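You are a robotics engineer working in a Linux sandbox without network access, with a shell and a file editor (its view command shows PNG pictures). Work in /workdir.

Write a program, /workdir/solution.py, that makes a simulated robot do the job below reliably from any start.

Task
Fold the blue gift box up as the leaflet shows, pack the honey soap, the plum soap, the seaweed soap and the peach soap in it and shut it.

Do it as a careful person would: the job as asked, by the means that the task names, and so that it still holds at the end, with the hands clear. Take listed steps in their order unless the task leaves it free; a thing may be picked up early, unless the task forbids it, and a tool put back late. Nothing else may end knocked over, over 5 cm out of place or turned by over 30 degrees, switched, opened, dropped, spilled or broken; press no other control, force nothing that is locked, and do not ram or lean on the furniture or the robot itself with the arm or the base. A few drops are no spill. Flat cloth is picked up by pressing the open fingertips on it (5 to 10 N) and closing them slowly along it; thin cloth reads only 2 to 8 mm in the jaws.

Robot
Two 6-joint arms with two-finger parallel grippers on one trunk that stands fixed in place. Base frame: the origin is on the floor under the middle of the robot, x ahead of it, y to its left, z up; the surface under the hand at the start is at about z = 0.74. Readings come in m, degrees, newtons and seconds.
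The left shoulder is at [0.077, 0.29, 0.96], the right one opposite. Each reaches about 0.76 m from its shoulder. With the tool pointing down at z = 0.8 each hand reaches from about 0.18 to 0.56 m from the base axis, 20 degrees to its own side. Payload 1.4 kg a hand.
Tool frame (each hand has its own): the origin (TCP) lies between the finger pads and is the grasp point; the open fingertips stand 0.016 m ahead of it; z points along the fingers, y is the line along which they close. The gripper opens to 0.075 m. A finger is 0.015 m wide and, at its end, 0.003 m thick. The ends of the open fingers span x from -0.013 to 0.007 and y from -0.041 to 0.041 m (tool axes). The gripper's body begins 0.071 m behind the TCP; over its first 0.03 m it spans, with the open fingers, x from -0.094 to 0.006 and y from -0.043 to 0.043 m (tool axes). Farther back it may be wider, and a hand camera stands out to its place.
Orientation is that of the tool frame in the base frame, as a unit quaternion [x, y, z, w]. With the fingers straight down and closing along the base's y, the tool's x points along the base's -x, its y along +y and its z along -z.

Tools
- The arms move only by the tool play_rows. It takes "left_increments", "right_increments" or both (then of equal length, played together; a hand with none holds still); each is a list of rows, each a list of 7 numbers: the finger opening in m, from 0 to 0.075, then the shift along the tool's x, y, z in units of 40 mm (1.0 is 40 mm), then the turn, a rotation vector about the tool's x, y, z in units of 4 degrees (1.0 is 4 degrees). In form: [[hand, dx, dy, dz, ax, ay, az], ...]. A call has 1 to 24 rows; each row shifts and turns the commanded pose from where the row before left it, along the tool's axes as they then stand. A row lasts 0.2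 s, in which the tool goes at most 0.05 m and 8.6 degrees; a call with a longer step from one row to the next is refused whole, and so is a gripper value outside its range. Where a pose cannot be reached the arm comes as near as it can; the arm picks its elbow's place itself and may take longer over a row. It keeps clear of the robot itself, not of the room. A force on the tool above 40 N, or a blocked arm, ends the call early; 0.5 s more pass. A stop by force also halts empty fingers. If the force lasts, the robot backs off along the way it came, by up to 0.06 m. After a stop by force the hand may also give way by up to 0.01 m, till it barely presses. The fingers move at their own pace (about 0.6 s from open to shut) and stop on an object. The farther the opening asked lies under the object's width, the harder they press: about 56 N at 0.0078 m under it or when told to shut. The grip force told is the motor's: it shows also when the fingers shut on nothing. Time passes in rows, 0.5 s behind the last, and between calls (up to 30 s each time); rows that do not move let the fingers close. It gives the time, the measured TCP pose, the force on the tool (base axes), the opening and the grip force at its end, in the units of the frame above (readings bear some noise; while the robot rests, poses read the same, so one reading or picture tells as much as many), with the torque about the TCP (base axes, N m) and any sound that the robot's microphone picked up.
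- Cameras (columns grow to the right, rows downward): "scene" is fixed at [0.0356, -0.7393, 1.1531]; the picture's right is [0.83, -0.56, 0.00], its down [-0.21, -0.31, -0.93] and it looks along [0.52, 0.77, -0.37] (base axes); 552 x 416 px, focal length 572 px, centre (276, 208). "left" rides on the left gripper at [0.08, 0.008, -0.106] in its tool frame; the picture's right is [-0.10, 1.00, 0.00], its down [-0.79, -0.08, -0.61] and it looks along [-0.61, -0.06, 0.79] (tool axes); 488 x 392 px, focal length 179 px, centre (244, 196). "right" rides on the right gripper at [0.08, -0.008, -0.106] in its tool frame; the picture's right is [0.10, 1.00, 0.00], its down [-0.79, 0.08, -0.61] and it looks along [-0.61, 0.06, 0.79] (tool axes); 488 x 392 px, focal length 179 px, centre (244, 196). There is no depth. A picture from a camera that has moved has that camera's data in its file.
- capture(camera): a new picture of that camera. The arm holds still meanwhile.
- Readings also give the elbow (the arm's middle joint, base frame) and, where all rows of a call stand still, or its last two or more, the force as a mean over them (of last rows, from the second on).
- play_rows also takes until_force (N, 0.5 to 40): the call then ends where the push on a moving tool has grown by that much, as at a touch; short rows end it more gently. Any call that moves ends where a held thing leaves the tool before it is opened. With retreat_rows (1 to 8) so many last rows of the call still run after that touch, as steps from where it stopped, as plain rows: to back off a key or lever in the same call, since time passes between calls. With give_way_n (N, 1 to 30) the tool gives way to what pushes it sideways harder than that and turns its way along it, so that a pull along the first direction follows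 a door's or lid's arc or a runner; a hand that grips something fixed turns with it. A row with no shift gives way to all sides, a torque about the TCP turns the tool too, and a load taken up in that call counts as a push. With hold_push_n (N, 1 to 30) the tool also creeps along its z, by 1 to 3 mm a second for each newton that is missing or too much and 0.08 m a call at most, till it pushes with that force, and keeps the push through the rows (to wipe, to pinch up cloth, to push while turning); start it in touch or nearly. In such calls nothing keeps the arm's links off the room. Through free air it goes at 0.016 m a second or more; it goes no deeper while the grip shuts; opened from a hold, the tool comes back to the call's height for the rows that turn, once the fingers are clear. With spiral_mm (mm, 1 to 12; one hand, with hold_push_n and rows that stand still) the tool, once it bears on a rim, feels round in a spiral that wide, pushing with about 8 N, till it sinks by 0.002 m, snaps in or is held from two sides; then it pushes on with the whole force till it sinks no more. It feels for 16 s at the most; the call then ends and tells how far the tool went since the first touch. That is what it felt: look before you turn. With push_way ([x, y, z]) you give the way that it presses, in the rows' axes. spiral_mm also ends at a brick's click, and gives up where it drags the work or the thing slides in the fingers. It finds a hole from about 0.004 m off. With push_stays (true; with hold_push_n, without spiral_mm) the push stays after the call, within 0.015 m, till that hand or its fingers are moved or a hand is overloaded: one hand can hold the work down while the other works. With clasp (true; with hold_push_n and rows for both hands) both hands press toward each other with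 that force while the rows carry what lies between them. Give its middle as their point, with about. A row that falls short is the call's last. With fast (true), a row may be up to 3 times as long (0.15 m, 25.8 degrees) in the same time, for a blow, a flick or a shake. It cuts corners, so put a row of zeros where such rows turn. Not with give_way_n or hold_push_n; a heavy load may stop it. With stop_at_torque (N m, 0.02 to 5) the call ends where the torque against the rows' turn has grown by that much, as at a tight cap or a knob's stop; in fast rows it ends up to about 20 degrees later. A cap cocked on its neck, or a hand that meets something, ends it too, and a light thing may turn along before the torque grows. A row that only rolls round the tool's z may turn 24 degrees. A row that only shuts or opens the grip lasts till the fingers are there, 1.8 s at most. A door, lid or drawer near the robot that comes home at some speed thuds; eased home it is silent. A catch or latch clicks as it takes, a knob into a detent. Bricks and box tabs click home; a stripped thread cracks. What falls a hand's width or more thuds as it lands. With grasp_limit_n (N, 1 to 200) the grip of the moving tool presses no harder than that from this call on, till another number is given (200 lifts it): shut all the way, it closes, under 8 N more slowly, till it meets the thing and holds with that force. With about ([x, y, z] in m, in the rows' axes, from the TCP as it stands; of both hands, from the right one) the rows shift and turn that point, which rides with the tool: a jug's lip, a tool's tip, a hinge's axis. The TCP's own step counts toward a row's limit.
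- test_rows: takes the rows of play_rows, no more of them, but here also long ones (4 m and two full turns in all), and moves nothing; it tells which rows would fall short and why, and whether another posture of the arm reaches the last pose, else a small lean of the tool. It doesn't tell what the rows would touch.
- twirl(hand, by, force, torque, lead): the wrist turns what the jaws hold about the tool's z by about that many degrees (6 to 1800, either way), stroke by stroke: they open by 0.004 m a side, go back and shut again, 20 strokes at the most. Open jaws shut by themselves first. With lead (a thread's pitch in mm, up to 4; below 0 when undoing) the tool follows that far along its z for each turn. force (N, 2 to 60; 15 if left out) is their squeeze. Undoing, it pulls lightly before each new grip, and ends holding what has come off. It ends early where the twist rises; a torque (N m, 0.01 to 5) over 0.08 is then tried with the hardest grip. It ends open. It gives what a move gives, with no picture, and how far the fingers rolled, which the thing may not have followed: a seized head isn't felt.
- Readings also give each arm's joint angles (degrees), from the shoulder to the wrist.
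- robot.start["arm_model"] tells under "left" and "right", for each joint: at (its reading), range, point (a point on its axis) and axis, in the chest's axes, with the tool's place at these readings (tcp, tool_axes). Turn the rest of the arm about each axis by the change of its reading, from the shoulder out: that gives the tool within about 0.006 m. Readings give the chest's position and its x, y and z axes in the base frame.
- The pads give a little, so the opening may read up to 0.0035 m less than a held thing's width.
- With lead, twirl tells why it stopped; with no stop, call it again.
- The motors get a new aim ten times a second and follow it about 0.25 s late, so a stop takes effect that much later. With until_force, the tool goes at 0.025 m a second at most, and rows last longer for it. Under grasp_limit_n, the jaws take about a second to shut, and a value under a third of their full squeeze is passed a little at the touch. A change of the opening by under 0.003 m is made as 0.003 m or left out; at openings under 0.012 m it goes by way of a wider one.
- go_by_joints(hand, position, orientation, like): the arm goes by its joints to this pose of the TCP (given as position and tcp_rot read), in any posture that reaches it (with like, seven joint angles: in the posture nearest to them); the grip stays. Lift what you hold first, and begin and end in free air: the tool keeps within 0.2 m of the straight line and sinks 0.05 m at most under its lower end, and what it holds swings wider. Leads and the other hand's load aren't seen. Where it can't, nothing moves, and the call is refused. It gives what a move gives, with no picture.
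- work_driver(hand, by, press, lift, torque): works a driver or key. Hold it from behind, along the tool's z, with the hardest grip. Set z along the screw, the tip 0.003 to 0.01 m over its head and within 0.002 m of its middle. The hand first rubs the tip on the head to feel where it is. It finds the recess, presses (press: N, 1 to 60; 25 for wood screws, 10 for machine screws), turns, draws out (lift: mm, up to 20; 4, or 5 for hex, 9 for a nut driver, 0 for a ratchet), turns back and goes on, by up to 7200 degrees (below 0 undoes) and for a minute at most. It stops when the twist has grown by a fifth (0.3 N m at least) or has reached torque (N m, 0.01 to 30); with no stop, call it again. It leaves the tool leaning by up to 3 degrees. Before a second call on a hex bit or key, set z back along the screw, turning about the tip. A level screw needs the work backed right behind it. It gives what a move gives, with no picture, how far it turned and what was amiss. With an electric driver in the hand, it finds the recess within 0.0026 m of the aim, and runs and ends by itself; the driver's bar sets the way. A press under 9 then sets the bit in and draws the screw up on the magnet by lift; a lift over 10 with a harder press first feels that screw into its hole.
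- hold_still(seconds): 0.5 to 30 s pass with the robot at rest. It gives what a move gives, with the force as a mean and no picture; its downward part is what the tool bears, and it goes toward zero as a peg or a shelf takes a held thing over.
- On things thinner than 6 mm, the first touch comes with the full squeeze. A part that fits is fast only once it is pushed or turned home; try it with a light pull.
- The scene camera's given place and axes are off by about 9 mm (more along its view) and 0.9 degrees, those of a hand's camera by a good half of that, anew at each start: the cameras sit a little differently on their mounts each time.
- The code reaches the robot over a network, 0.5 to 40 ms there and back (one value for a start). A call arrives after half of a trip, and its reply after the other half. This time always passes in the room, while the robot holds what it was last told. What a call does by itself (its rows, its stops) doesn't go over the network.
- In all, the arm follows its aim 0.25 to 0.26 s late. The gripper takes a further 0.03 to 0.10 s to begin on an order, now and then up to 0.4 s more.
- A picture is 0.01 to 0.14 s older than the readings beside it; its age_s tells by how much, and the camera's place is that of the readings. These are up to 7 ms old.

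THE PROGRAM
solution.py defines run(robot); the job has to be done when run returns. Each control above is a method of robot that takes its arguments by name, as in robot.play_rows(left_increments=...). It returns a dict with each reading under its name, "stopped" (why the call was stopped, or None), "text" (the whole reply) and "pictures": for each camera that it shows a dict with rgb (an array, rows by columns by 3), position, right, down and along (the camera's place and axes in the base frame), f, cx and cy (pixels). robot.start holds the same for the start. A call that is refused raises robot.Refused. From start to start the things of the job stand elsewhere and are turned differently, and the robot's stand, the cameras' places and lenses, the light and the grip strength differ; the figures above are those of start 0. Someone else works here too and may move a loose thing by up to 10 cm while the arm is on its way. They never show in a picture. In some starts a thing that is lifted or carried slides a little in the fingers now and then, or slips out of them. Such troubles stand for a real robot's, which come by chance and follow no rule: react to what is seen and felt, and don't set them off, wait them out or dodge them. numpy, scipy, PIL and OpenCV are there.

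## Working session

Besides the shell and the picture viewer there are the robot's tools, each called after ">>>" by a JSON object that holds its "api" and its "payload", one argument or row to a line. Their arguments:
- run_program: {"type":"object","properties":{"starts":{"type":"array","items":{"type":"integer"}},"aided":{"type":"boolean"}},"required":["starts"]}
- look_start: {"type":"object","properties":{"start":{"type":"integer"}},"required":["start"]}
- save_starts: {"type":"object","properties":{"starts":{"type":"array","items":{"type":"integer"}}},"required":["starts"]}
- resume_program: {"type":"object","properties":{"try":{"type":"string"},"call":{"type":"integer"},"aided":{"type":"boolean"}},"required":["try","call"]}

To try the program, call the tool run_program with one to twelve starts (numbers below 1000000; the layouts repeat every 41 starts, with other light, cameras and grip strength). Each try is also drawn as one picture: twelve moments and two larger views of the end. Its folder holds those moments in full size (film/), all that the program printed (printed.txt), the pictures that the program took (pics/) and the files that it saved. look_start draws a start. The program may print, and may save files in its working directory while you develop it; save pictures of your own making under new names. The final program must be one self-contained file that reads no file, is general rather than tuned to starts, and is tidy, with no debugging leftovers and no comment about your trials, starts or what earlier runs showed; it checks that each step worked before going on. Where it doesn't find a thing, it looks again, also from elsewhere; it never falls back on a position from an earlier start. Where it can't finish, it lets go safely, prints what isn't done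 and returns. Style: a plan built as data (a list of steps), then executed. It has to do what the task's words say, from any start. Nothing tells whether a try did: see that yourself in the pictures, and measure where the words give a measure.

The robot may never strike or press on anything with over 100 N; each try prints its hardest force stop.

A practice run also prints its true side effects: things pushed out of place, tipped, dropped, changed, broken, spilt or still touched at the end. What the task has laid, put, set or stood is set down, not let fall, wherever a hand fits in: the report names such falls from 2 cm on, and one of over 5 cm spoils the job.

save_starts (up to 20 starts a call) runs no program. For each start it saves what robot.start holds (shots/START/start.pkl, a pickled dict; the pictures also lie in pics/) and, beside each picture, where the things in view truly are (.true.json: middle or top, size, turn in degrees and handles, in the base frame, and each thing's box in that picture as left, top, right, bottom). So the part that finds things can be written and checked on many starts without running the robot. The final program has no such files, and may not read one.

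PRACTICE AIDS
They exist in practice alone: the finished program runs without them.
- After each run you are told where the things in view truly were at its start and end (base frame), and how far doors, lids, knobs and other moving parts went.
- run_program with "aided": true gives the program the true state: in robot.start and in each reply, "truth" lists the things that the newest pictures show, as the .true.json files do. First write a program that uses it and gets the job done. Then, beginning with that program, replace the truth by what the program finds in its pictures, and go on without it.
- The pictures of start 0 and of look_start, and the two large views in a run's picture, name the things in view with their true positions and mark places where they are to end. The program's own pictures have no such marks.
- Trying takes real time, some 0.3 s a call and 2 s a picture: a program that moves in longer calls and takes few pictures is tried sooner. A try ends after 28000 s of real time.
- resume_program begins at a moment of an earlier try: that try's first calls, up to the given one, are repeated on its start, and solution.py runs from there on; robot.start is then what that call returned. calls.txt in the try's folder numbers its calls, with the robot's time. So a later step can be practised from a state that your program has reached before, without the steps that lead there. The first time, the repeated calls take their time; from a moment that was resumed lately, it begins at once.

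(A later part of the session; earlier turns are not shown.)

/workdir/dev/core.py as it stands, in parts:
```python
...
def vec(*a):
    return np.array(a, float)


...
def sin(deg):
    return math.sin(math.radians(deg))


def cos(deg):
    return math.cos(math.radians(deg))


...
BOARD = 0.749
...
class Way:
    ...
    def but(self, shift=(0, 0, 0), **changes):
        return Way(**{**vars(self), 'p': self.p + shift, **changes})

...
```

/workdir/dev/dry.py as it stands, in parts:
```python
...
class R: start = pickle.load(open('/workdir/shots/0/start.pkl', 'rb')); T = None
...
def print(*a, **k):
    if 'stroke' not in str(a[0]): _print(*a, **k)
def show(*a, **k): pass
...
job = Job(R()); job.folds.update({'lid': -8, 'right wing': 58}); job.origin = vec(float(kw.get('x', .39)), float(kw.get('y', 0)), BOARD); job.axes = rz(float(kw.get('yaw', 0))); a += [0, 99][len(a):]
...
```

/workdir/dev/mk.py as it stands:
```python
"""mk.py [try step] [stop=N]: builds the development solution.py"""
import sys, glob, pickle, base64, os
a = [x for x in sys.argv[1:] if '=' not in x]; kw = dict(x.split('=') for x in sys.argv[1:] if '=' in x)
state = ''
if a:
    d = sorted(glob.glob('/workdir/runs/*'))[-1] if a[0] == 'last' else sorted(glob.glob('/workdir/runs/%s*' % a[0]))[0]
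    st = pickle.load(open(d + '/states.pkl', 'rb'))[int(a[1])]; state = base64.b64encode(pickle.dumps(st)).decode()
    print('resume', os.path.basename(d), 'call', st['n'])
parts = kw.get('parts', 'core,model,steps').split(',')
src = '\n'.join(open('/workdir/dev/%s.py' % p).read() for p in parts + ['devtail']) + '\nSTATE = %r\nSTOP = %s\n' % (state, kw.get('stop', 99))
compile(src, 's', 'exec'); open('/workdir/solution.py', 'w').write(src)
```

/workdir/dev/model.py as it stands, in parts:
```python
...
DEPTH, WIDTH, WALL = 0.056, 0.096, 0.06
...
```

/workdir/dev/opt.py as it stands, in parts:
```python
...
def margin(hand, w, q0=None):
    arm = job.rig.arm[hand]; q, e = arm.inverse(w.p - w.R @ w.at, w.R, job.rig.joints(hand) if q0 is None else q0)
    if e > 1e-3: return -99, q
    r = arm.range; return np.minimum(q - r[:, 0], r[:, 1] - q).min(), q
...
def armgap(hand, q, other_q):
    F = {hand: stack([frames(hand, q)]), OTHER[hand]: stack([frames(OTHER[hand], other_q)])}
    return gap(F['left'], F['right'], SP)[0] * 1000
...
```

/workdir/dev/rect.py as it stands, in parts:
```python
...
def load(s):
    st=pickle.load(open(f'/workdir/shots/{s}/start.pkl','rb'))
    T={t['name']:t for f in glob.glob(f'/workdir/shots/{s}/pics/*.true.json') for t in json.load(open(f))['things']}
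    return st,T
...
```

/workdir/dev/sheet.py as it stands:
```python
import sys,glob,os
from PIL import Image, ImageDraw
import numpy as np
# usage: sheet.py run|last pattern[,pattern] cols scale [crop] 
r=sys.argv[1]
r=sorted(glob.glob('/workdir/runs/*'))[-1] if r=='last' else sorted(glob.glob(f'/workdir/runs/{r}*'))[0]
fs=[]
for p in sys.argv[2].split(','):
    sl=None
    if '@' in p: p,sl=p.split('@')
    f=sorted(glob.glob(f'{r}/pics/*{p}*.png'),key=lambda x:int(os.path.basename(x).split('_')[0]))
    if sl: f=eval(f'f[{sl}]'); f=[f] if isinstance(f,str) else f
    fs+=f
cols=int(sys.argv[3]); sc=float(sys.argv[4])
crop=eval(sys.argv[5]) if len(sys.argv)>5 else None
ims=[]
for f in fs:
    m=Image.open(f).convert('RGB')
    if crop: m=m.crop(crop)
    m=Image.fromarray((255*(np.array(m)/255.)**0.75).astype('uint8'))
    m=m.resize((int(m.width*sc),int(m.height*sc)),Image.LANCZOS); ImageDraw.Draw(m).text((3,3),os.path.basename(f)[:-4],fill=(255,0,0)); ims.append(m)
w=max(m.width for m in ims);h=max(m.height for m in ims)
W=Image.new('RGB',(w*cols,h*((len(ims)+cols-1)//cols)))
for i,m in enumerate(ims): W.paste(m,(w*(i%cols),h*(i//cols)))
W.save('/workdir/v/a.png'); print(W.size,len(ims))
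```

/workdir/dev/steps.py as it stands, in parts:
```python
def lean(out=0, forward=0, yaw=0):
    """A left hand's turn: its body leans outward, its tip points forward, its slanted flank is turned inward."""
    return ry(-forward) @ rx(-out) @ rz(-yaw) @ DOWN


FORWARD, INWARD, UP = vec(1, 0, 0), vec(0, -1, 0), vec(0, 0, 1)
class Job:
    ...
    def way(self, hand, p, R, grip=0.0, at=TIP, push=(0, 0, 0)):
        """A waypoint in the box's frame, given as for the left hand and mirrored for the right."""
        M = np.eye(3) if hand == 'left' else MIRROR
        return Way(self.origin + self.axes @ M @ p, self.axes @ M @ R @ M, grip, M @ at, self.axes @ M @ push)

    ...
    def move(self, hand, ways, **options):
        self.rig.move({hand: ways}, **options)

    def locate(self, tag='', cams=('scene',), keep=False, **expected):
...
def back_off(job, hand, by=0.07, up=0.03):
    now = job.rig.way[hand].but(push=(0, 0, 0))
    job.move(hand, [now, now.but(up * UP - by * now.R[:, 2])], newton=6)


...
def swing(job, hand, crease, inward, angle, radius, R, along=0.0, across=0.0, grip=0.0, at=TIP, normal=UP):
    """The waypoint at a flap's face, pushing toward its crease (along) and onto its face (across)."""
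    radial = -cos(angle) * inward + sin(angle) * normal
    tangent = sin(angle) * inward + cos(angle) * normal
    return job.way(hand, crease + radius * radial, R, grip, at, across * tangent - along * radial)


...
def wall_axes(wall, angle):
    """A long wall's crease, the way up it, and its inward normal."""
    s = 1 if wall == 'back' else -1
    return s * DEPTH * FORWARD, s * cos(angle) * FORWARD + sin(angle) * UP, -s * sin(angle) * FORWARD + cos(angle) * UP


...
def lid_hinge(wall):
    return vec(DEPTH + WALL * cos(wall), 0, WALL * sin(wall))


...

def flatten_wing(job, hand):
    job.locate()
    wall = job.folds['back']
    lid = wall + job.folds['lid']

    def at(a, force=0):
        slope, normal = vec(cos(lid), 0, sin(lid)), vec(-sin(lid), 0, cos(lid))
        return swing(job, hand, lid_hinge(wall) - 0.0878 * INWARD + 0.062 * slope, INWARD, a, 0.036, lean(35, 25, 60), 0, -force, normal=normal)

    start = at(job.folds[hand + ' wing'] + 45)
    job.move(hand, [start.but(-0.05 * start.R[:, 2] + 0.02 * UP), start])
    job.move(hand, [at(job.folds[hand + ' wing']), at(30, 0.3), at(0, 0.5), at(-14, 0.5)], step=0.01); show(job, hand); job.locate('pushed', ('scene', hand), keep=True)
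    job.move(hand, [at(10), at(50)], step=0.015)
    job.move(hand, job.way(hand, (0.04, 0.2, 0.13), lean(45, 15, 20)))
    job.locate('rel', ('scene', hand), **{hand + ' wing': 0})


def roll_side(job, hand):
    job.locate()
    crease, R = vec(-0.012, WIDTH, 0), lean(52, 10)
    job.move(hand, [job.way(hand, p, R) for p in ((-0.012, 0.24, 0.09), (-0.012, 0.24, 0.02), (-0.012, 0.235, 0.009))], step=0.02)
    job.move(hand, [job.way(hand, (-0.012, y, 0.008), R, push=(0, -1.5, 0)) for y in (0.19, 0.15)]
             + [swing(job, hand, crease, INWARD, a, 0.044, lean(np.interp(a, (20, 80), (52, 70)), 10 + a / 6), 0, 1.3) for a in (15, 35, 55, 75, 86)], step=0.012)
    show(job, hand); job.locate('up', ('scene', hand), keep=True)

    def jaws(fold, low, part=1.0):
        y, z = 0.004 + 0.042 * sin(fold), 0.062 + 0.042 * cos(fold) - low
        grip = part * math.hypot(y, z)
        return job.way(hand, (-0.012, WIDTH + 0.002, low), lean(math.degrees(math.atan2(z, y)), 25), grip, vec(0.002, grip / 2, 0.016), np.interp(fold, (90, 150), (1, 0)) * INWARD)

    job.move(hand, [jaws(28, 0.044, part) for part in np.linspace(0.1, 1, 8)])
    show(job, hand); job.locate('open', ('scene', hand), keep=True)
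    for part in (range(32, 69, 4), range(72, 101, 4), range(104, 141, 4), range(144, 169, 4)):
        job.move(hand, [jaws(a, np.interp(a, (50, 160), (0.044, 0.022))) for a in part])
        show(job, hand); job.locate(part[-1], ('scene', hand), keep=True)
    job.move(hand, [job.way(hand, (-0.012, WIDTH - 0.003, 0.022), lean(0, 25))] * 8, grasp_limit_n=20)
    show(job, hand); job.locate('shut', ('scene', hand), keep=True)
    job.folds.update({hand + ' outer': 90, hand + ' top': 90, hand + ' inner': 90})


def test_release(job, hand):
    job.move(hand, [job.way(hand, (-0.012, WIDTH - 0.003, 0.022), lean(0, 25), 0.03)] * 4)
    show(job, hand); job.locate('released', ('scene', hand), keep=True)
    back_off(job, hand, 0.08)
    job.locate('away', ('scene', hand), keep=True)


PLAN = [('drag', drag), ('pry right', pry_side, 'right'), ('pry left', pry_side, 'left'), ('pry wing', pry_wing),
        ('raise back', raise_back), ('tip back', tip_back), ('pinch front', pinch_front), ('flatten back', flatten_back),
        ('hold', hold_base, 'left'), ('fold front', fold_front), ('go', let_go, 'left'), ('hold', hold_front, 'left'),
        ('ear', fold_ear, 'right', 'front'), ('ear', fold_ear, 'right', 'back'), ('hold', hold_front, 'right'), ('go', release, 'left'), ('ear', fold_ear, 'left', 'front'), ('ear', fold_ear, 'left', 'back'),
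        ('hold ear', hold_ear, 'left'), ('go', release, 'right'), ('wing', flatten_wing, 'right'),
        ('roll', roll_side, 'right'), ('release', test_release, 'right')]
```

```bash
cd /workdir; dev/log | cut -c1-200
```

```text
STEP 18 hold ear #209
  #210  bw=42 fw=90 lbe=89 lfe=91 liw=24 l=-8 rbe=89 rfe=90 riw=20 rlw=58 rwt=1 [0.399, -0.02, 0.75] -95.0 
 t360  l [63. 94. 52.] err [-2.  1. -2.] F [-0.3  0.3  1.1] g1.1
  #215 pinched bw=46 fw=90 lbe=89 lfe=91 liw=24 l=-8 rbe=89 rfe=90 riw=20 rlw=58 rwt=1 [0.399, -0.02, 0.75] -96.0 
 t365  l [21. 94. 39.] err [ -4.  10. -11.] F [-4.   0.3 -7.9] g1.5
  #218 upright bw=92 fw=92 lbe=88 lfe=91 liw=24 l=-8 rbe=89 rfe=90 riw=20 rlw=58 rwt=1 [0.393, -0.017, 0.751] -92.0 1
STEP 19 go #218
STEP 20 wing #220
  #221  bw=92 fw=88 lbe=88 lfe=91 liw=24 l=-8 rbe=89 rfe=90 riw=20 rlw=58 rwt=1 [0.391, -0.017, 0.75] -91.0 
 t372  r [  69. -123.  121.] err [-2.  1.  0.] F [ 0.9  0.2 -0.4] g0.0
  #225 pushed bw=92 fw=88 lbe=88 lfe=91 liw=24 l=-14 rbe=89 rfe=90 riw=20 rlw=-11 rwt=1 [0.391, -0.017, 0.75] -91.0 
  #229 rel bw=92 fw=88 lbe=89 lfe=91 liw=24 l=-10 rbe=89 rfe=90 riw=20 rlw=13 rwt=1 [0.391, -0.017, 0.75] -91.0 
STEP 21 roll #229
  #230  bw=92 fw=88 lbe=89 lfe=91 liw=24 l=-10 rbe=89 rfe=90 riw=20 rlw=13 rwt=1 [0.391, -0.017, 0.75] -91.0 
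 t382  r [-12. -99.  44.] err [ 5. -6. -4.] F [0.5 5.1 0.2] g0.0
  #234 up bw=92 fw=88 lbe=89 lfe=91 liw=24 l=-10 rbe=89 rfe=90 riw=-18 rlw=16 row=81 rwt=-9 [0.391, -0.017, 0.75] -91.0 
 t384  r [-12. -98.  44.] err [  8. -23. -17.] F [ 1.4 10.8 -0.3] g59.2
  #237 open bw=92 fw=88 lbe=89 lfe=91 liw=24 l=-10 rbe=89 rfe=90 riw=-11 rlw=82 row=90 rwt=9 [0.389, -0.012, 0.75] -92.0 
 t387  r [-12. -98.  40.] err [  2. -31.   0.] F [  7.1  15.8 -16.3] g55.5
  #240 68 bw=92 fw=88 lbe=89 lfe=91 liw=24 l=-10 rbe=89 rfe=94 riw=-30 rlw=90 row=90 rwt=32 [0.39, -0.01, 0.75] -92.0 
 t389  r [-12. -98.  34.] err [ -2. -29.  17.] F [ 11.4  13.8 -27.4] g51.4
  #243 100 bw=92 fw=88 lbe=89 lfe=91 liw=24 l=-10 rbe=89 rfe=95 riw=-66 rlw=90 row=90 rwt=67 [0.39, -0.009, 0.75] -92.0 
 t391  r [-12. -98.  26.] err [ -6. -15.  33.] F [ 12.6   6.3 -30.8] g32.2
  #246 140 bw=92 fw=88 lbe=89 lfe=91 liw=24 l=-10 rbe=89 rfe=90 riw=-54 rlw=135 row=90 rwt=69 [0.39, -0.009, 0.75] -92.0 
 t393  r [-12. -98.  22.] err [-6.  1. 41.] F [ 12.4   1.4 -29.9] g14.1
  #249 168 bw=92 fw=88 lbe=89 lfe=91 liw=24 l=-10 rbe=89 rfe=90 riw=-43 rlw=149 row=90 rwt=69 [0.39, -0.009, 0.75] -92.0 
   NOTE 250 stops so far: 1, the hardest at 48 N
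   NOTE 250 stopped in row 4 (right hand): the force on the tool passed its limit at 48 N (the readings are from after the stop); the commanded pose is now the me
FAILED Trouble('a move ended early: stopped in row 4 (right hand): the force on the tool passed its limit at 48 N (the readings are from after the stop); the commanded pose is now the measured one')
[('roll_side', 'job.move(hand, [job.way(hand, (-0.012, WIDTH - 0.003, 0.022), lean(0, '), ('move', 'self.rig.move({hand: ways}, **options)')]
  #253 end bw=92 fw=88 lbe=89 lfe=91 liw=24 l=-10 rbe=89 rfe=90 riw=-24 rlw=142 row=90 rwt=46 [0.395, -0.012, 0.751] -91.0 1
```

```bash
cd /workdir; ls runs/050_start23/pics | grep png | tr '\n' ' '; python3 dev/sheet.py last "scene@6:10,right@3:5" 3 1.0
```

```text
255_left.png 256_scene.png 260_scene.png 261_left.png 263_scene.png 264_left.png 267_scene.png 270_scene.png 271_right.png 274_scene.png 275_right.png 276_scene.png 279_scene.png 280_right.png 282_scene.png 283_right.png 285_scene.png 286_right.png 288_scene.png 289_right.png 291_scene.png 292_right.png 294_scene.png 295_right.png 297_scene.png 298_left.png 299_right.png (1656, 832) 6
```

View /workdir/v/a.png

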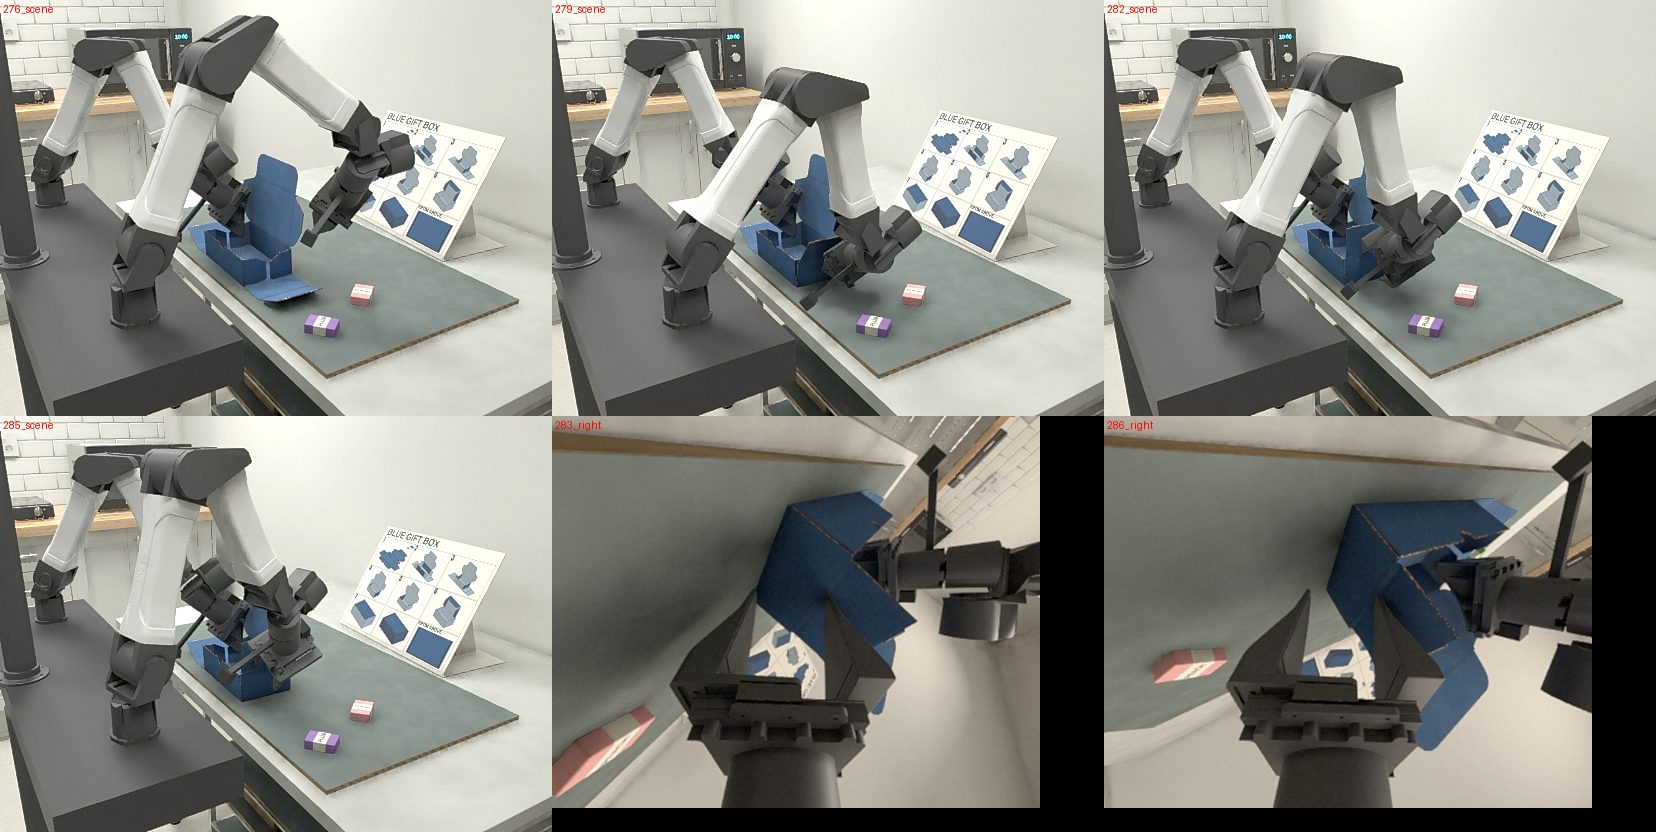

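```bash
cd /workdir
python3 - <<'E'
s=open('dev/steps.py').read()
a=s.index("def flatten_wing"); b=s.index("def roll_side")
s=s[:a]+'''def flatten_wing(job, hand):
    job.locate()
    rest = 90 + job.folds['lid']

    def at(a, lid, force=0):
        slope, normal = vec(cos(lid), 0, sin(lid)), vec(-sin(lid), 0, cos(lid))
        return swing(job, hand, lid_hinge(90) - 0.0878 * INWARD + 0.064 * slope, INWARD, a, 0.032, lean(np.interp(a, (-50, 0), (42, 35)), np.interp(a, (-50, 0), (35, 25)), 60), 0, -force, normal=normal)

    wing = job.folds[hand + ' wing']
    start = at(wing + 45, rest)
    job.move(hand, [start.but(-0.05 * start.R[:, 2] + 0.02 * UP), start])
    job.move(hand, [at(wing, rest), at(0, rest - 8, 0.5), at(-25, rest - 16, 0.5), at(-48, rest - 24, 0.5)], step=0.01); show(job, hand); job.locate('pushed', ('scene', hand), keep=True)
    job.move(hand, [at(-20, rest - 12), at(20, rest)], step=0.015)
    job.move(hand, job.way(hand, (0.01, 0.2, 0.13), lean(45, 15, 20)))
    job.locate('rel', ('scene', hand), **{hand + ' wing': -15})


'''+s[b:]
open('dev/steps.py','w').write(s)
E
python3 dev/dry.py 20 20 x=.39 y=-.02 yaw=-1 all=1;  python3 dev/mk.py 050_start23 20
```

```text
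20 wing
    flatten_wing 309 {'r finger/right wing': 0}
    flatten_wing 310 {'r finger/right wing': 0}
resume 050_start23 call 220
```

>>> {"api": "resume_program", "payload": {
  "try": "050_start23",
  "call": 220,
  "aided": true
}}

```text
start 23: the program ran to its end; ended at 401 s after 38 calls; force stops 0; side effects: gift box left back ear is still touched; picture: runs/051_start23/film.png
truly, at the start (base frame, m): blue gift box middle [0.444, -0.01, 0.75], turned -90.0 degrees; honey soap middle [0.576, 0.369, 0.758], turned -109.0 degrees; blue gift box inside top [0.448, -0.01, 0.751], turned -90.0 degrees; plum soap middle [0.37, -0.324, 0.758], turned -51.0 degrees; seaweed soap middle [0.493, 0.327, 0.758], turned 129.0 degrees; peach soap middle [0.5, -0.272, 0.758], turned 41.0 degrees; blue gift box right front ear middle [0.36, -0.128, 0.75], turned to -0.0 degrees (shut 90.0, open 0.0); blue gift box front wall middle [0.358, -0.01, 0.75], turned to 0.0 degrees (shut 90.0, open 0.0); blue gift box right outer wall middle [0.444, -0.136, 0.75], turned to 0.0 degrees (shut 90.0, open 0.0); blue gift box right wall top middle [0.444, -0.168, 0.75], turned to -0.0 degrees (shut 90.0, open 0.0); blue gift box left front ear middle [0.36, 0.108, 0.75], turned to -0.0 degrees (shut 90.0, open 0.0); blue gift box right inner wall middle [0.444, -0.2, 0.75], turned to -0.0 degrees (shut 90.0, open 0.0); blue gift box left outer wall middle [0.444, 0.116, 0.75], turned to 0.0 degrees (shut 90.0, open 0.0); blue gift box right back ear middle [0.528, -0.128, 0.75], turned to 0.0 degrees (shut 90.0, open 0.0); blue gift box back wall middle [0.53, -0.01, 0.75], turned to -0.0 degrees (shut 90.0, open 0.0); gift box work board middle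 [0.528, -0.01, 0.744], turned -90.0 degrees
truly, at the end (base frame, m): blue gift box middle [0.389, -0.013, 0.75], turned -92.0 degrees; blue gift box inside top [0.393, -0.013, 0.751], turned -92.0 degrees; plum soap middle [0.37, -0.324, 0.758], turned -51.0 degrees; seaweed soap middle [0.493, 0.327, 0.758], turned 129.0 degrees; peach soap middle [0.5, -0.272, 0.758], turned 41.0 degrees; blue gift box left back ear middle [0.423, 0.079, 0.778], turned to 90.7 degrees (shut 90.0, open 0.0); blue gift box left outer wall middle [0.393, 0.113, 0.75], turned to 0.8 degrees (shut 90.0, open 0.0); blue gift box left front ear middle [0.36, 0.081, 0.779], turned to 91.0 degrees (shut 90.0, open 0.0); blue gift box left wall top middle [0.394, 0.145, 0.751], turned to -0.2 degrees (shut 90.0, open 0.0); blue gift box right inner wall middle [0.386, -0.122, 0.817], turned to 72.7 degrees (shut 90.0, open 0.0); blue gift box left lid wing middle [0.456, 0.095, 0.866], turned to -1.0 degrees (shut 90.0, open 0.0); blue gift box back wall middle [0.445, -0.014, 0.78], turned to 91.5 degrees (shut 90.0, open 0.0); blue gift box left inner wall middle [0.395, 0.175, 0.763], turned to 23.6 degrees (shut 90.0, open 0.0); blue gift box right wall top middle [0.385, -0.146, 0.799], turned to 24.2 degrees (shut 90.0, open 0.0); blue gift box right front ear middle [0.354, -0.105, 0.779], turned to 89.6 degrees (shut 90.0, open 0.0); blue gift box right lid wing middle [0.453, -0.124, 0.865], turned to -11.2 degrees (shut 90.0, open 0.0)
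truly, parts that move: blue gift box right front ear turns from 90 (shut) to 0 (open) degrees: -0 at the start, -0 to 91.6 on the way, 89.6 at the end; blue gift box front wall turns from 90 (shut) to 0 (open) degrees: 0 at the start, 0 to 91.8 on the way, 88.1 at the end; blue gift box right outer wall turns from 90 (shut) to 0 (open) degrees: 0 at the start, 0 to 90.5 on the way, 51.6 at the end; blue gift box right wall top turns from 90 (shut) to 0 (open) degrees: -0 at the start, -0 to 52.8 on the way, 24.2 at the end; blue gift box left front ear turns from 90 (shut) to 0 (open) degrees: -0 at the start, -0 to 91.1 on the way, 91 at the end; blue gift box right inner wall turns from 90 (shut) to 0 (open) degrees: -0 at the start, -0 to 133.3 on the way, 72.7 at the end; blue gift box left outer wall turns from 90 (shut) to 0 (open) degrees: 0 at the start, 0 to 0.8 on the way, 0.8 at the end; blue gift box right back ear turns from 90 (shut) to 0 (open) degrees: 0 at the start, 0 to 91.7 on the way, 89.7 at the end
```

```bash
cd /workdir; dev/log | cut -c1-200
```

```text
STEP 20 wing #220
  #221  bw=92 fw=88 lbe=88 lfe=91 liw=24 l=-8 rbe=89 rfe=90 riw=20 rlw=58 rwt=1 [0.391, -0.017, 0.75] -91.0 
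 t373  r [ 110. -109.  102.] err [0. 0. 2.] F [ 0.8  0.9 -0.8] g0.0
  #225 pushed bw=92 fw=88 lbe=89 lfe=91 liw=24 l=-12 rbe=89 rfe=90 riw=20 rlw=-70 rwt=1 [0.391, -0.017, 0.75] -91.0 
  #229 rel bw=92 fw=88 lbe=89 lfe=91 liw=24 l=-8 rbe=89 rfe=90 riw=20 rlw=-11 rwt=1 [0.391, -0.017, 0.75] -91.0 
STEP 21 roll #229
  #230  bw=92 fw=88 lbe=89 lfe=91 liw=24 l=-8 rbe=89 rfe=90 riw=20 rlw=-11 rwt=1 [0.391, -0.017, 0.75] -91.0 
 t383  r [-12. -99.  44.] err [ 4. -1.  1.] F [-0.1  2.4 -0.2] g0.0
  #234 up bw=92 fw=88 lbe=89 lfe=91 liw=24 l=-8 rbe=90 rfe=90 riw=21 rlw=-11 row=89 rwt=3 [0.391, -0.017, 0.75] -91.0 
 t386  r [-12. -98.  44.] err [ 6. -2. -1.] F [-0.8  1.2  0.6] g59.6
  #237 open bw=92 fw=88 lbe=89 lfe=91 liw=24 l=-8 rbe=90 rfe=90 riw=36 rlw=-11 row=90 rwt=11 [0.389, -0.012, 0.75] -92.0 
 t388  r [-12. -98.  40.] err [-0.  4.  3.] F [ 0.4  0.4 -1.2] g56.6
  #240 68 bw=92 fw=88 lbe=89 lfe=91 liw=24 l=-8 rbe=90 rfe=90 riw=64 rlw=-11 row=90 rwt=21 [0.389, -0.012, 0.75] -92.0 
 t390  r [-12. -98.  34.] err [ 5. 10.  9.] F [ 0.5 -0.3 -2.5] g50.7
  #243 100 bw=92 fw=88 lbe=89 lfe=91 liw=24 l=-8 rbe=90 rfe=90 riw=83 rlw=-11 row=90 rwt=20 [0.389, -0.012, 0.75] -92.0 
 t393  r [-12. -98.  26.] err [6. 9. 7.] F [ 0.8 -0.8 -2.7] g30.7
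  #246 140 bw=92 fw=88 lbe=91 lfe=91 liw=24 l=-8 rbe=92 rfe=92 riw=120 rlw=-11 row=90 rwt=20 [0.389, -0.012, 0.75] -92.0 
 t395  r [-12. -98.  22.] err [4. 9. 6.] F [ 0.9 -1.4 -2.8] g12.9
  #249 168 bw=92 fw=88 lbe=91 lfe=91 liw=24 l=-8 rbe=90 rfe=90 riw=133 rlw=-11 row=90 rwt=36 [0.389, -0.012, 0.75] -92.0 
 t398  r [-12. -93.  22.] err [5. 7. 6.] F [ 0.7 -0.5 -2.5] g5.6
  #252 shut bw=92 fw=88 lbe=91 lfe=91 liw=24 l=-8 rbe=90 rfe=90 riw=127 rlw=-11 row=90 rwt=53 [0.389, -0.012, 0.75] -92.0 
STEP 22 release #252
 t399  r [-12. -93.  22.] err [3. 5. 5.] F [ 0.5 -0.3 -2.1] g29.6
  #255 released bw=92 fw=88 lbe=91 lfe=91 liw=24 l=-8 rbe=90 rfe=90 riw=124 rlw=-11 row=90 rwt=42 [0.389, -0.012, 0.75] -92.0 
  #258 away bw=92 fw=88 lbe=91 lfe=91 liw=24 l=-8 rbe=90 rfe=90 riw=73 rlw=-11 row=52 rwt=24 [0.389, -0.013, 0.75] -92.0 
```

```bash
cd /workdir
python3 - <<'E'
s=open('dev/steps.py').read()
a=s.index("def test_release"); b=s.index("PLAN = ")
s=s[:a]+'''def test_release(job, hand):
    def w(z, out=0, grip=0.0, push=(0, 0, 0)):
        return job.way(hand, (-0.012, WIDTH - 0.003, z), lean(out, 25), grip, push=push)
    def go(tag, ways, **k):
        job.move(hand, ways, **k); show(job, hand); job.locate(tag, ('scene', hand), keep=True)
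    go('grip56', [w(0.022)] * 5, grasp_limit_n=200)
    go('down15', [w(0.022, push=(0, 0, -15))] * 2)
    go('open', [w(0.022, grip=0.014)] * 4)
    go('grip10', [w(0.022)] * 7, grasp_limit_n=10)
    go('slide', [w(0.012, push=(0, 0, -22))] * 2)
    go('open', [w(0.012, grip=0.014)] * 4)
    go('grip low', [w(0.008)] * 7, grasp_limit_n=40)
    go('open', [w(0.008, grip=0.014)] * 4)

    def tilted(a, z, push):
        grip = (0.063 - z) * sin(a) + 0.004
        return job.way(hand, (-0.012, WIDTH - 0.006, z), lean(-a, 25), grip, vec(0.002, -grip / 2, 0.016), push)
    go('tilt', [tilted(a, 0.02, (0, 0, 0)) for a in (10, 15, 20, 25)])
    go('tilt press', [tilted(25, 0.02, (0, -2, -10))] * 2)
    go('tilt press', [tilted(25, 0.02, (0, -4, -20))] * 2)
    go('back', [tilted(a, 0.02, (0, 0, 0)) for a in (25, 15)] + [w(0.022, grip=0.03)] * 3)
    back_off(job, hand, 0.08)
    job.locate('away', ('scene', hand), keep=True)


'''+s[b:]
open('dev/steps.py','w').write(s)
E
python3 dev/dry.py 22 22 x=.39 y=-.02 yaw=-1;  python3 dev/mk.py 051_start23 22
```

```text
22 release
    go 342 {'GAP': -21}
    go 342 {'GAP': -21}
    go 342 {'GAP': -21}
    go 342 {'GAP': -21}
resume 051_start23 call 252
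```

```bash
cd /workdir; cat > /tmp/o3.py <<'E'
exec(open('/workdir/dev/opt.py').read())
job.origin = vec(.39, -.013, BOARD); job.axes = np.eye(3)
crease, up, normal = wall_axes('back', 92)
oq = margin('left', job.way('left', crease - 0.0935 * INWARD + 0.04 * up + 0.034 * normal, lean(-3, 47), 0, vec(0,0,0)))[1]
for pitch in (5, 15, 25):
    print(pitch, [(a, round(armgap('right', margin('right', job.way('right', (-0.012, WIDTH - 0.006, .02), lean(-a, pitch)))[1], oq))) for a in (0, 10, 15, 20, 25, 30)])
E
python3 /tmp/o3.py
```

```text
5 [(0, 70), (10, 40), (15, 26), (20, 12), (25, 1), (30, -8)]
15 [(0, 56), (10, 29), (15, 18), (20, 1), (25, -15), (30, -30)]
25 [(0, 38), (10, 5), (15, -8), (20, -14), (25, -22), (30, -38)]
```

```bash
cd /workdir; python3 - <<'E'
s=open('dev/steps.py').read()
s=s.replace("return job.way(hand, (-0.012, WIDTH - 0.006, z), lean(-a, 25), grip,","return job.way(hand, (-0.022, WIDTH - 0.006, z), lean(-a, 8), grip,")
s=s.replace("for a in (10, 15, 20, 25)])","for a in (0, 5, 10, 15)])").replace("tilted(25,","tilted(15,").replace("for a in (25, 15)]","for a in (15, 0)]")
open('dev/steps.py','w').write(s)
E
python3 dev/dry.py 22 22 x=.39 y=-.02 yaw=-1;  python3 dev/mk.py 051_start23 22
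```

```text
22 release
    go 342 {'r palm/lid': 3, 'r wrist/tuck': -4, 'r palm/right wing': 7, 'GAP': 24}
    go 342 {'r palm/lid': 3, 'r wrist/tuck': -4, 'GAP': 24}
    go 342 {'r palm/lid': 3, 'r wrist/tuck': -4, 'GAP': 24}
    go 342 {'r palm/lid': 3, 'r wrist/tuck': -4, 'GAP': 24, 'r palm/right wing': 7}
resume 051_start23 call 252
```

>>> {"api": "resume_program", "payload": {
  "try": "051_start23",
  "call": 252,
  "aided": true
}}

```text
start 23: the program ran to its end; ended at 424 s after 39 calls; force stops 0; side effects: gift box left back ear is still touched; picture: runs/052_start23/film.png
truly, at the start (base frame, m): blue gift box middle [0.444, -0.01, 0.75], turned -90.0 degrees; honey soap middle [0.576, 0.369, 0.758], turned -109.0 degrees; blue gift box inside top [0.448, -0.01, 0.751], turned -90.0 degrees; plum soap middle [0.37, -0.324, 0.758], turned -51.0 degrees; seaweed soap middle [0.493, 0.327, 0.758], turned 129.0 degrees; peach soap middle [0.5, -0.272, 0.758], turned 41.0 degrees; blue gift box right front ear middle [0.36, -0.128, 0.75], turned to -0.0 degrees (shut 90.0, open 0.0); blue gift box front wall middle [0.358, -0.01, 0.75], turned to 0.0 degrees (shut 90.0, open 0.0); blue gift box right outer wall middle [0.444, -0.136, 0.75], turned to 0.0 degrees (shut 90.0, open 0.0); blue gift box right wall top middle [0.444, -0.168, 0.75], turned to -0.0 degrees (shut 90.0, open 0.0); blue gift box left front ear middle [0.36, 0.108, 0.75], turned to -0.0 degrees (shut 90.0, open 0.0); blue gift box right inner wall middle [0.444, -0.2, 0.75], turned to -0.0 degrees (shut 90.0, open 0.0); blue gift box left outer wall middle [0.444, 0.116, 0.75], turned to 0.0 degrees (shut 90.0, open 0.0); blue gift box right back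 ear middle [0.528, -0.128, 0.75], turned to 0.0 degrees (shut 90.0, open 0.0); blue gift box back wall middle [0.53, -0.01, 0.75], turned to -0.0 degrees (shut 90.0, open 0.0); gift box work board middle [0.528, -0.01, 0.744], turned -90.0 degrees
truly, at the end (base frame, m): blue gift box middle [0.39, -0.019, 0.75], turned -91.0 degrees; honey soap middle [0.576, 0.369, 0.758], turned -109.0 degrees; blue gift box inside top [0.394, -0.019, 0.751], turned -91.0 degrees; plum soap middle [0.37, -0.325, 0.758], turned -51.0 degrees; seaweed soap middle [0.493, 0.326, 0.758], turned 129.0 degrees; peach soap middle [0.5, -0.272, 0.758], turned 41.0 degrees; blue gift box left back ear middle [0.421, 0.075, 0.778], turned to 88.9 degrees (shut 90.0, open 0.0); blue gift box left outer wall middle [0.391, 0.107, 0.75], turned to 0.7 degrees (shut 90.0, open 0.0); blue gift box left front ear middle [0.358, 0.074, 0.779], turned to 90.9 degrees (shut 90.0, open 0.0); blue gift box left wall top middle [0.391, 0.139, 0.751], turned to -0.2 degrees (shut 90.0, open 0.0); blue gift box right inner wall middle [0.388, -0.126, 0.814], turned to 72.9 degrees (shut 90.0, open 0.0); blue gift box left lid wing middle [0.454, 0.091, 0.866], turned to -1.0 degrees (shut 90.0, open 0.0); blue gift box back wall middle [0.445, -0.019, 0.78], turned to 91.4 degrees (shut 90.0, open 0.0); blue gift box left inner wall middle [0.391, 0.169, 0.763], turned to 23.6 degrees (shut 90.0, open 0.0); blue gift box right wall top middle [0.388, -0.152, 0.8], turned to 30.8 degrees (shut 90.0, open 0.0); blue gift box right front ear middle [0.356, -0.112, 0.779], turned to 89.6 degrees (shut 90.0, open 0.0)
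truly, parts that move: blue gift box right front ear turns from 90 (shut) to 0 (open) degrees: -0 at the start, -0 to 91.6 on the way, 89.6 at the end; blue gift box front wall turns from 90 (shut) to 0 (open) degrees: 0 at the start, 0 to 88.1 on the way, 88.1 at the end; blue gift box right outer wall turns from 90 (shut) to 0 (open) degrees: 0 at the start, 0 to 90.5 on the way, 89.6 at the end; blue gift box right wall top turns from 90 (shut) to 0 (open) degrees: -0 at the start, -0 to 55.2 on the way, 30.8 at the end; blue gift box left front ear turns from 90 (shut) to 0 (open) degrees: -0 at the start, -0 to 91.1 on the way, 90.9 at the end; blue gift box right inner wall turns from 90 (shut) to 0 (open) degrees: -0 at the start, -0 to 133.3 on the way, 72.9 at the end; blue gift box left outer wall turns from 90 (shut) to 0 (open) degrees: 0 at the start, 0 to 0.8 on the way, 0.7 at the end; blue gift box right back ear turns from 90 (shut) to 0 (open) degrees: 0 at the start, 0 to 91.7 on the way, 89.9 at the end
```

```bash
cd /workdir; dev/log | cut -c1-200
```

```text
STEP 22 release #252
 t399  r [-12. -93.  22.] err [5. 7. 6.] F [ 0.6 -0.5 -2.4] g5.2
  #255 grip56 bw=92 fw=88 lbe=91 lfe=91 liw=24 l=-8 rbe=90 rfe=90 riw=127 rlw=-11 row=90 rwt=53 [0.389, -0.012, 0.75] -92.0 
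 t401  r [-12. -93.  22.] err [2. 6. 3.] F [  0.5  -0.5 -16.3] g5.2
  #258 down15 bw=91 fw=88 lbe=91 lfe=91 liw=24 l=-8 rbe=90 rfe=90 riw=127 rlw=-11 row=90 rwt=53 [0.389, -0.012, 0.75] -92.0 
 t403  r [-12. -93.  22.] err [-5.  2. -4.] F [ 0.3 -0.9  1.8] g14.1
  #261 open bw=91 fw=88 lbe=90 lfe=91 liw=24 l=-8 rbe=90 rfe=90 riw=126 rlw=-11 row=90 rwt=49 [0.388, -0.017, 0.75] -91.0 
 t405  r [-12. -93.  22.] err [-5.  2. -4.] F [ 0.2 -0.9  1.8] g5.9
  #264 grip10 bw=91 fw=88 lbe=90 lfe=91 liw=24 l=-8 rbe=90 rfe=90 riw=125 rlw=-11 row=90 rwt=54 [0.388, -0.017, 0.75] -91.0 
 t408  r [-12. -93.  12.] err [-10.   1. -10.] F [ -1.   -1.3 -16.7] g6.3
  #267 slide bw=91 fw=88 lbe=90 lfe=91 liw=24 l=-8 rbe=90 rfe=90 riw=124 rlw=-11 row=90 rwt=55 [0.388, -0.017, 0.75] -91.0 
 t410  r [-12. -93.  12.] err [-2.  2. -2.] F [ 0.2 -0.7  0.9] g14.4
  #270 open bw=91 fw=88 lbe=90 lfe=91 liw=24 l=-8 rbe=90 rfe=90 riw=124 rlw=-11 row=90 rwt=52 [0.388, -0.018, 0.75] -91.0 
 t412  r [-12. -93.   8.] err [-2.  3.  2.] F [ 1.3 -0.4 -2.2] g5.6
  #273 grip low bw=91 fw=88 lbe=90 lfe=91 liw=24 l=-8 rbe=90 rfe=90 riw=126 rlw=-11 row=90 rwt=53 [0.388, -0.018, 0.75] -91.0 
 t414  r [-12. -93.   8.] err [-0.  3.  2.] F [ 0.8 -0.5 -1.5] g13.7
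  #276 open bw=91 fw=88 lbe=90 lfe=91 liw=24 l=-8 rbe=90 rfe=90 riw=124 rlw=-11 row=90 rwt=51 [0.388, -0.018, 0.75] -91.0 
 t416  r [-22. -90.  20.] err [-2. -0.  1.] F [ 0.3 -0.3 -0.4] g16.3
  #279 tilt bw=91 fw=88 lbe=88 lfe=91 liw=24 l=-8 rbe=90 rfe=90 riw=126 rlw=-11 row=90 rwt=54 [0.391, -0.02, 0.75] -89.0 
 t417  r [-22. -90.  20.] err [-2.  2. -0.] F [ 0.4  1.6 -9.9] g16.3
  #282 tilt press bw=91 fw=88 lbe=88 lfe=91 liw=24 l=-8 rbe=90 rfe=90 riw=125 rlw=-11 row=90 rwt=55 [0.391, -0.02, 0.75] -89.0 
 t419  r [-22. -90.  20.] err [-3.  2. -5.] F [  0.1   3.6 -17.8] g16.6
  #285 tilt press bw=91 fw=88 lbe=88 lfe=91 liw=24 l=-8 rbe=90 rfe=90 riw=125 rlw=-11 row=90 rwt=55 [0.391, -0.02, 0.75] -89.0 
 t422  r [-12. -93.  22.] err [-1.  3. -0.] F [ 0.3 -0.6  0.3] g30.3
  #288 back bw=91 fw=88 lbe=89 lfe=91 liw=24 l=-8 rbe=90 rfe=90 riw=120 rlw=-11 row=90 rwt=44 [0.389, -0.019, 0.75] -91.0 
  #291 away bw=91 fw=88 lbe=89 lfe=91 liw=24 l=-8 rbe=90 rfe=90 riw=73 rlw=-11 row=90 rwt=31 [0.39, -0.019, 0.75] -91.0 
```

```bash
cd /workdir; python3 - <<'E'
import pickle, json, glob
st=pickle.load(open('runs/052_start23/states.pkl','rb'))[22]
for k,v in st['T'].items():
    print(k, {a:(b[1] if isinstance(b,tuple) else b) for a,b in v.items() if a not in ('name','box')})
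E
python3 dev/sheet.py last "right@1:2,right@-1:,scene@-1:" 3 1.3
```

```text
box {'centre': [0.389, -0.012, 0.75], 'size': [0.191, 0.112, 0.002], 'yaw': -92.0, 'tilt': 0, 'foot_top_z': [0.749, 0.751]}
honey soap {'centre': [0.576, 0.369, 0.758], 'size': [0.054, 0.036, 0.018], 'yaw': -109.0, 'tilt': 0, 'foot_top_z': [0.749, 0.767]}
inside {'top': [0.393, -0.012, 0.751], 'size': [0.152, 0.086], 'yaw': -92.0}
plum soap {'centre': [0.37, -0.324, 0.758], 'size': [0.054, 0.036, 0.018], 'yaw': -51.0, 'tilt': 0, 'foot_top_z': [0.749, 0.767]}
seaweed soap {'centre': [0.493, 0.327, 0.758], 'size': [0.054, 0.036, 0.018], 'yaw': 129.0, 'tilt': 0, 'foot_top_z': [0.749, 0.767]}
peach soap {'centre': [0.5, -0.272, 0.758], 'size': [0.054, 0.036, 0.018], 'yaw': 41.0, 'tilt': 0, 'foot_top_z': [0.749, 0.767]}
right front ear {'centre': [0.354, -0.105, 0.779], 'handles': [('list', [0.374, -0.105, 0.776])], 'moves': 'turns', 'axis': [-0.03, 0.0, 1.0], 'pivot': [0.33, -0.104, 0.78], 'now': 89.9, 'shut_open': [90.0, 0.0]}
front wall {'centre': [0.334, -0.016, 0.78], 'moves': 'turns', 'axis': [0.02, 1.0, 0.0], 'pivot': [0.335, -0.017, 0.75], 'now': 88.1, 'shut_open': [90.0, 0.0]}
right outer wall {'centre': [0.386, -0.108, 0.78], 'moves': 'turns', 'axis': [-1.0, 0.03, 0.0], 'pivot': [0.386, -0.108, 0.75], 'now': 90.4, 'shut_open': [90.0, 0.0]}
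right wall top {'centre': [0.387, -0.106, 0.811], 'moves': 'turns', 'axis': [-1.0, 0.03, 0.0], 'pivot': [0.386, -0.108, 0.81], 'now': 52.8, 'shut_open': [90.0, 0.0]}
left front ear {'centre': [0.36, 0.082, 0.779], 'handles': [('list', [0.379, 0.081, 0.776])], 'moves': 'turns', 'axis': [0.03, 0.0, -1.0], 'pivot': [0.335, 0.083, 0.78], 'now': 91.0, 'shut_open': [90.0, 0.0]}
right inner wall {'centre': [0.387, -0.104, 0.783], 'handles': [('list', [0.387, -0.104, 0.761])], 'moves': 'turns', 'axis': [-1.0, 0.03, 0.0], 'pivot': [0.387, -0.104, 0.813], 'now': 126.6, 'shut_open': [90.0, 0.0]}
left outer wall {'centre': [0.393, 0.114, 0.75], 'moves': 'turns', 'axis': [1.0, -0.03, 0.0], 'pivot': [0.392, 0.083, 0.75], 'now': 0.8, 'shut_open': [90.0, 0.0]}
right back ear {'centre': [0.417, -0.107, 0.778], 'handles': [('list', [0.398, -0.106, 0.773])], 'moves': 'turns', 'axis': [0.03, 0.0, -1.0], 'pivot': [0.442, -0.107, 0.78], 'now': 89.9, 'shut_open': [90.0, 0.0]}
back wall {'centre': [0.445, -0.014, 0.78], 'moves': 'turns', 'axis': [-0.03, -1.0, 0.0], 'pivot': [0.445, -0.014, 0.75], 'now': 91.5, 'shut_open': [90.0, 0.0]}
gift work board {'centre': [0.528, -0.01, 0.744], 'size': [0.84, 0.45, 0.009], 'yaw': -90.0, 'tilt': 0, 'foot_top_z': [0.74, 0.749]}
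left back ear {'centre': [0.423, 0.08, 0.778], 'handles': [('list', [0.404, 0.08, 0.773])], 'moves': 'turns', 'axis': [-0.03, 0.0, 1.0], 'pivot': [0.447, 0.079, 0.78], 'now': 90.9, 'shut_open': [90.0, 0.0]}
left wall top {'centre': [0.394, 0.146, 0.751], 'moves': 'turns', 'axis': [1.0, -0.03, 0.0], 'pivot': [0.394, 0.143, 0.751], 'now': -0.2, 'shut_open': [90.0, 0.0]}
left inner wall {'centre': [0.395, 0.175, 0.763], 'handles': [('list', [0.396, 0.195, 0.772])], 'moves': 'turns', 'axis': [1.0, -0.03, 0.0], 'pivot': [0.394, 0.148, 0.751], 'now': 23.6, 'shut_open': [90.0, 0.0]}
right lid wing {'centre': [0.45, -0.124, 0.865], 'handles': [('list', [0.455, -0.145, 0.876])], 'moves': 'turns', 'axis': [-0.11, 0.0, -0.99], 'pivot': [0.446, -0.101, 0.864], 'now': -11.2, 'shut_open': [90.0, 0.0]}
left lid wing {'centre': [0.456, 0.096, 0.866], 'handles': [('list', [0.459, 0.117, 0.877])], 'moves': 'turns', 'axis': [0.15, 0.0, 0.99], 'pivot': [0.455, 0.073, 0.863], 'now': -1.0, 'shut_open': [90.0, 0.0]}
lid {'centre': [0.451, -0.019, 0.864], 'moves': 'turns', 'axis': [-0.02, -1.0, 0.0], 'pivot': [0.445, -0.019, 0.81], 'now': -8.1, 'shut_open': [90.0, 0.0]}
tuck flap {'centre': [0.461, -0.018, 0.946], 'handles': [('list', [0.463, -0.018, 0.965])], 'moves': 'turns', 'axis': [-0.02, -1.0, 0.0], 'pivot': [0.458, -0.018, 0.919], 'now': -0.9, 'shut_open': [90.0, 0.0]}
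(2151, 540) 3
```

View /workdir/v/a.png

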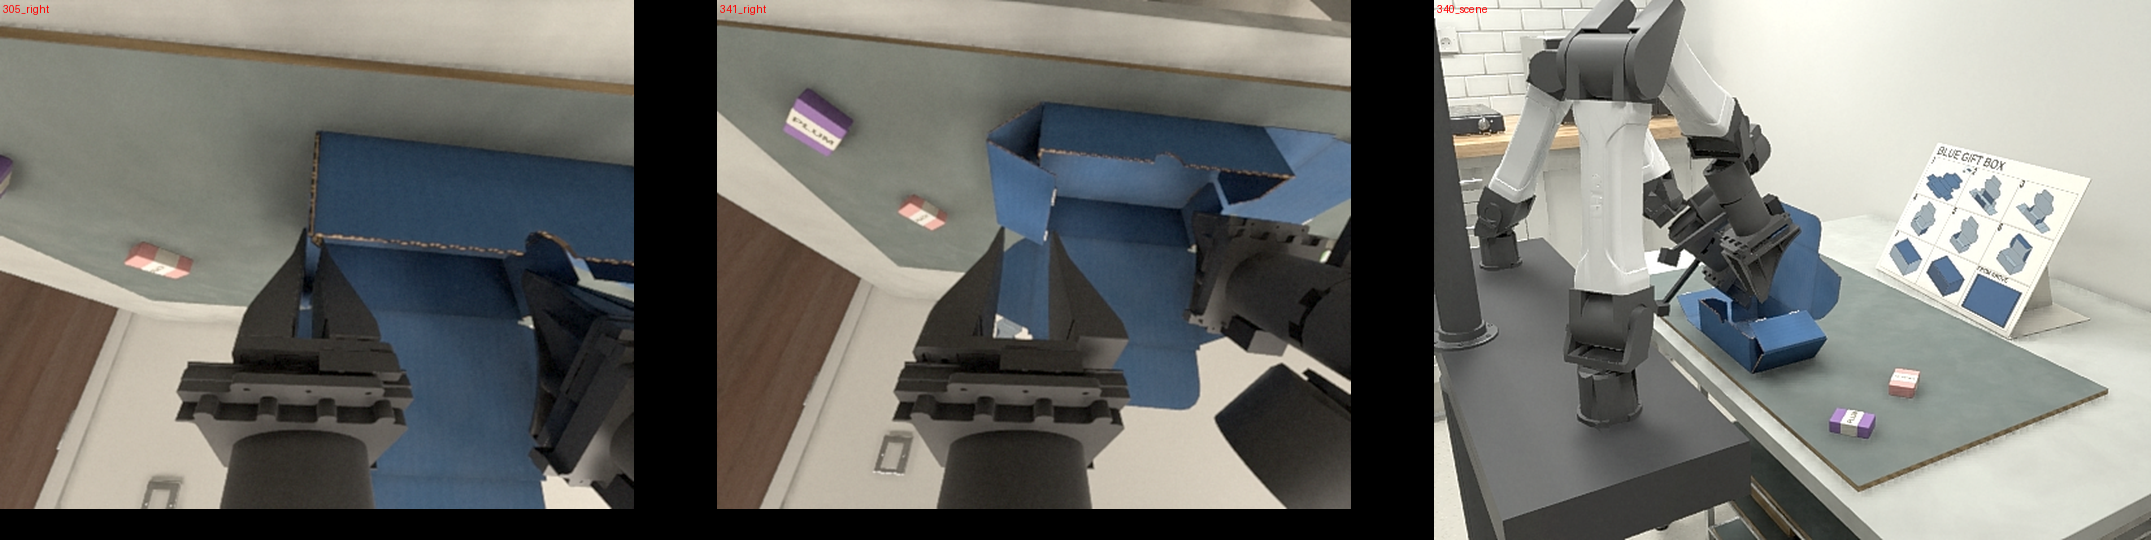

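```bash
cd /workdir
python3 - <<'E'
s=open('dev/steps.py').read()
a=s.index("    go('grip56'"); b=s.index("PLAN = ")
s=s[:a]+'''    go('open', [w(0.022, grip=0.012)] * 3 + [w(0.04, grip=0.012)], step=0.008)
    go('grip14', [w(0.04)] * 7, grasp_limit_n=14)
    for f in (20, 28, 35):
        go('slide', [w(0.04, push=(0, 0, -f))] * 2)
    go('open', [w(0.04)] + [w(0.04, grip=0.012)] * 3, newton=6)
    go('again', [w(0.02, grip=0.012)] + [w(0.02)] * 7, grasp_limit_n=14)
    go('back', [w(0.022, grip=0.03)] * 3)
    back_off(job, hand, 0.08)
    job.locate('away', ('scene', hand), keep=True)
    crease = vec(-0.0, WIDTH, 0)
    job.move(hand, [job.way(hand, p, lean(60, 15)) for p in ((0, 0.19, 0.12), (0, 0.175, 0.03))] + [swing(job, hand, crease, INWARD, a, 0.05, lean(60, 15), 0, 1.3) for a in (35, 55, 75, 88)], step=0.012)
    show(job, hand); job.locate('up', ('scene', hand), keep=True)
    def over(y, z, out, push=(0, 0, 0), grip=0.0):
        return job.way(hand, (0, y, z), lean(out, 15), grip, vec(0.002, -grip / 2, 0.016), push)
    go('span', [job.way(hand, (0, WIDTH + 0.002, 0.045), lean(62, 15), g, vec(0.002, g / 2, 0.016), INWARD) for g in (0.02, 0.035, 0.045)])
    go('on', [over(WIDTH - 0.022, 0.064, 62, (0, -1, 0), 0.045), over(WIDTH - 0.02, 0.056, 62, (0, -2, -6), 0.045)])
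    for f in (15, 25, 34):
        go('ridge', [over(WIDTH - 0.02, 0.056, 62, (0, -3, -f), 0.045)] * 2)
    go('off', [over(WIDTH - 0.02, 0.058, 62, (0, -1, 0), 0.045)] * 2, newton=6)
    back_off(job, hand, 0.08)
    job.locate('away', ('scene', hand), keep=True)


'''+s[b:]
open('dev/steps.py','w').write(s)
E
python3 dev/dry.py 22 22 x=.39 y=-.02 yaw=-1;  python3 dev/mk.py 051_start23 22; python3 - <<'E'
exec(open('/workdir/dev/opt.py').read())
R=lean(62,15); print(R.round(2)); print('finger +y', R@vec(0,1,0))
E
```

```text
22 release
resume 051_start23 call 252
[[-0.97  0.23  0.12]
 [ 0.    0.47 -0.88]
 [-0.26 -0.85 -0.45]]
finger +y [ 0.229  0.469 -0.853]
```

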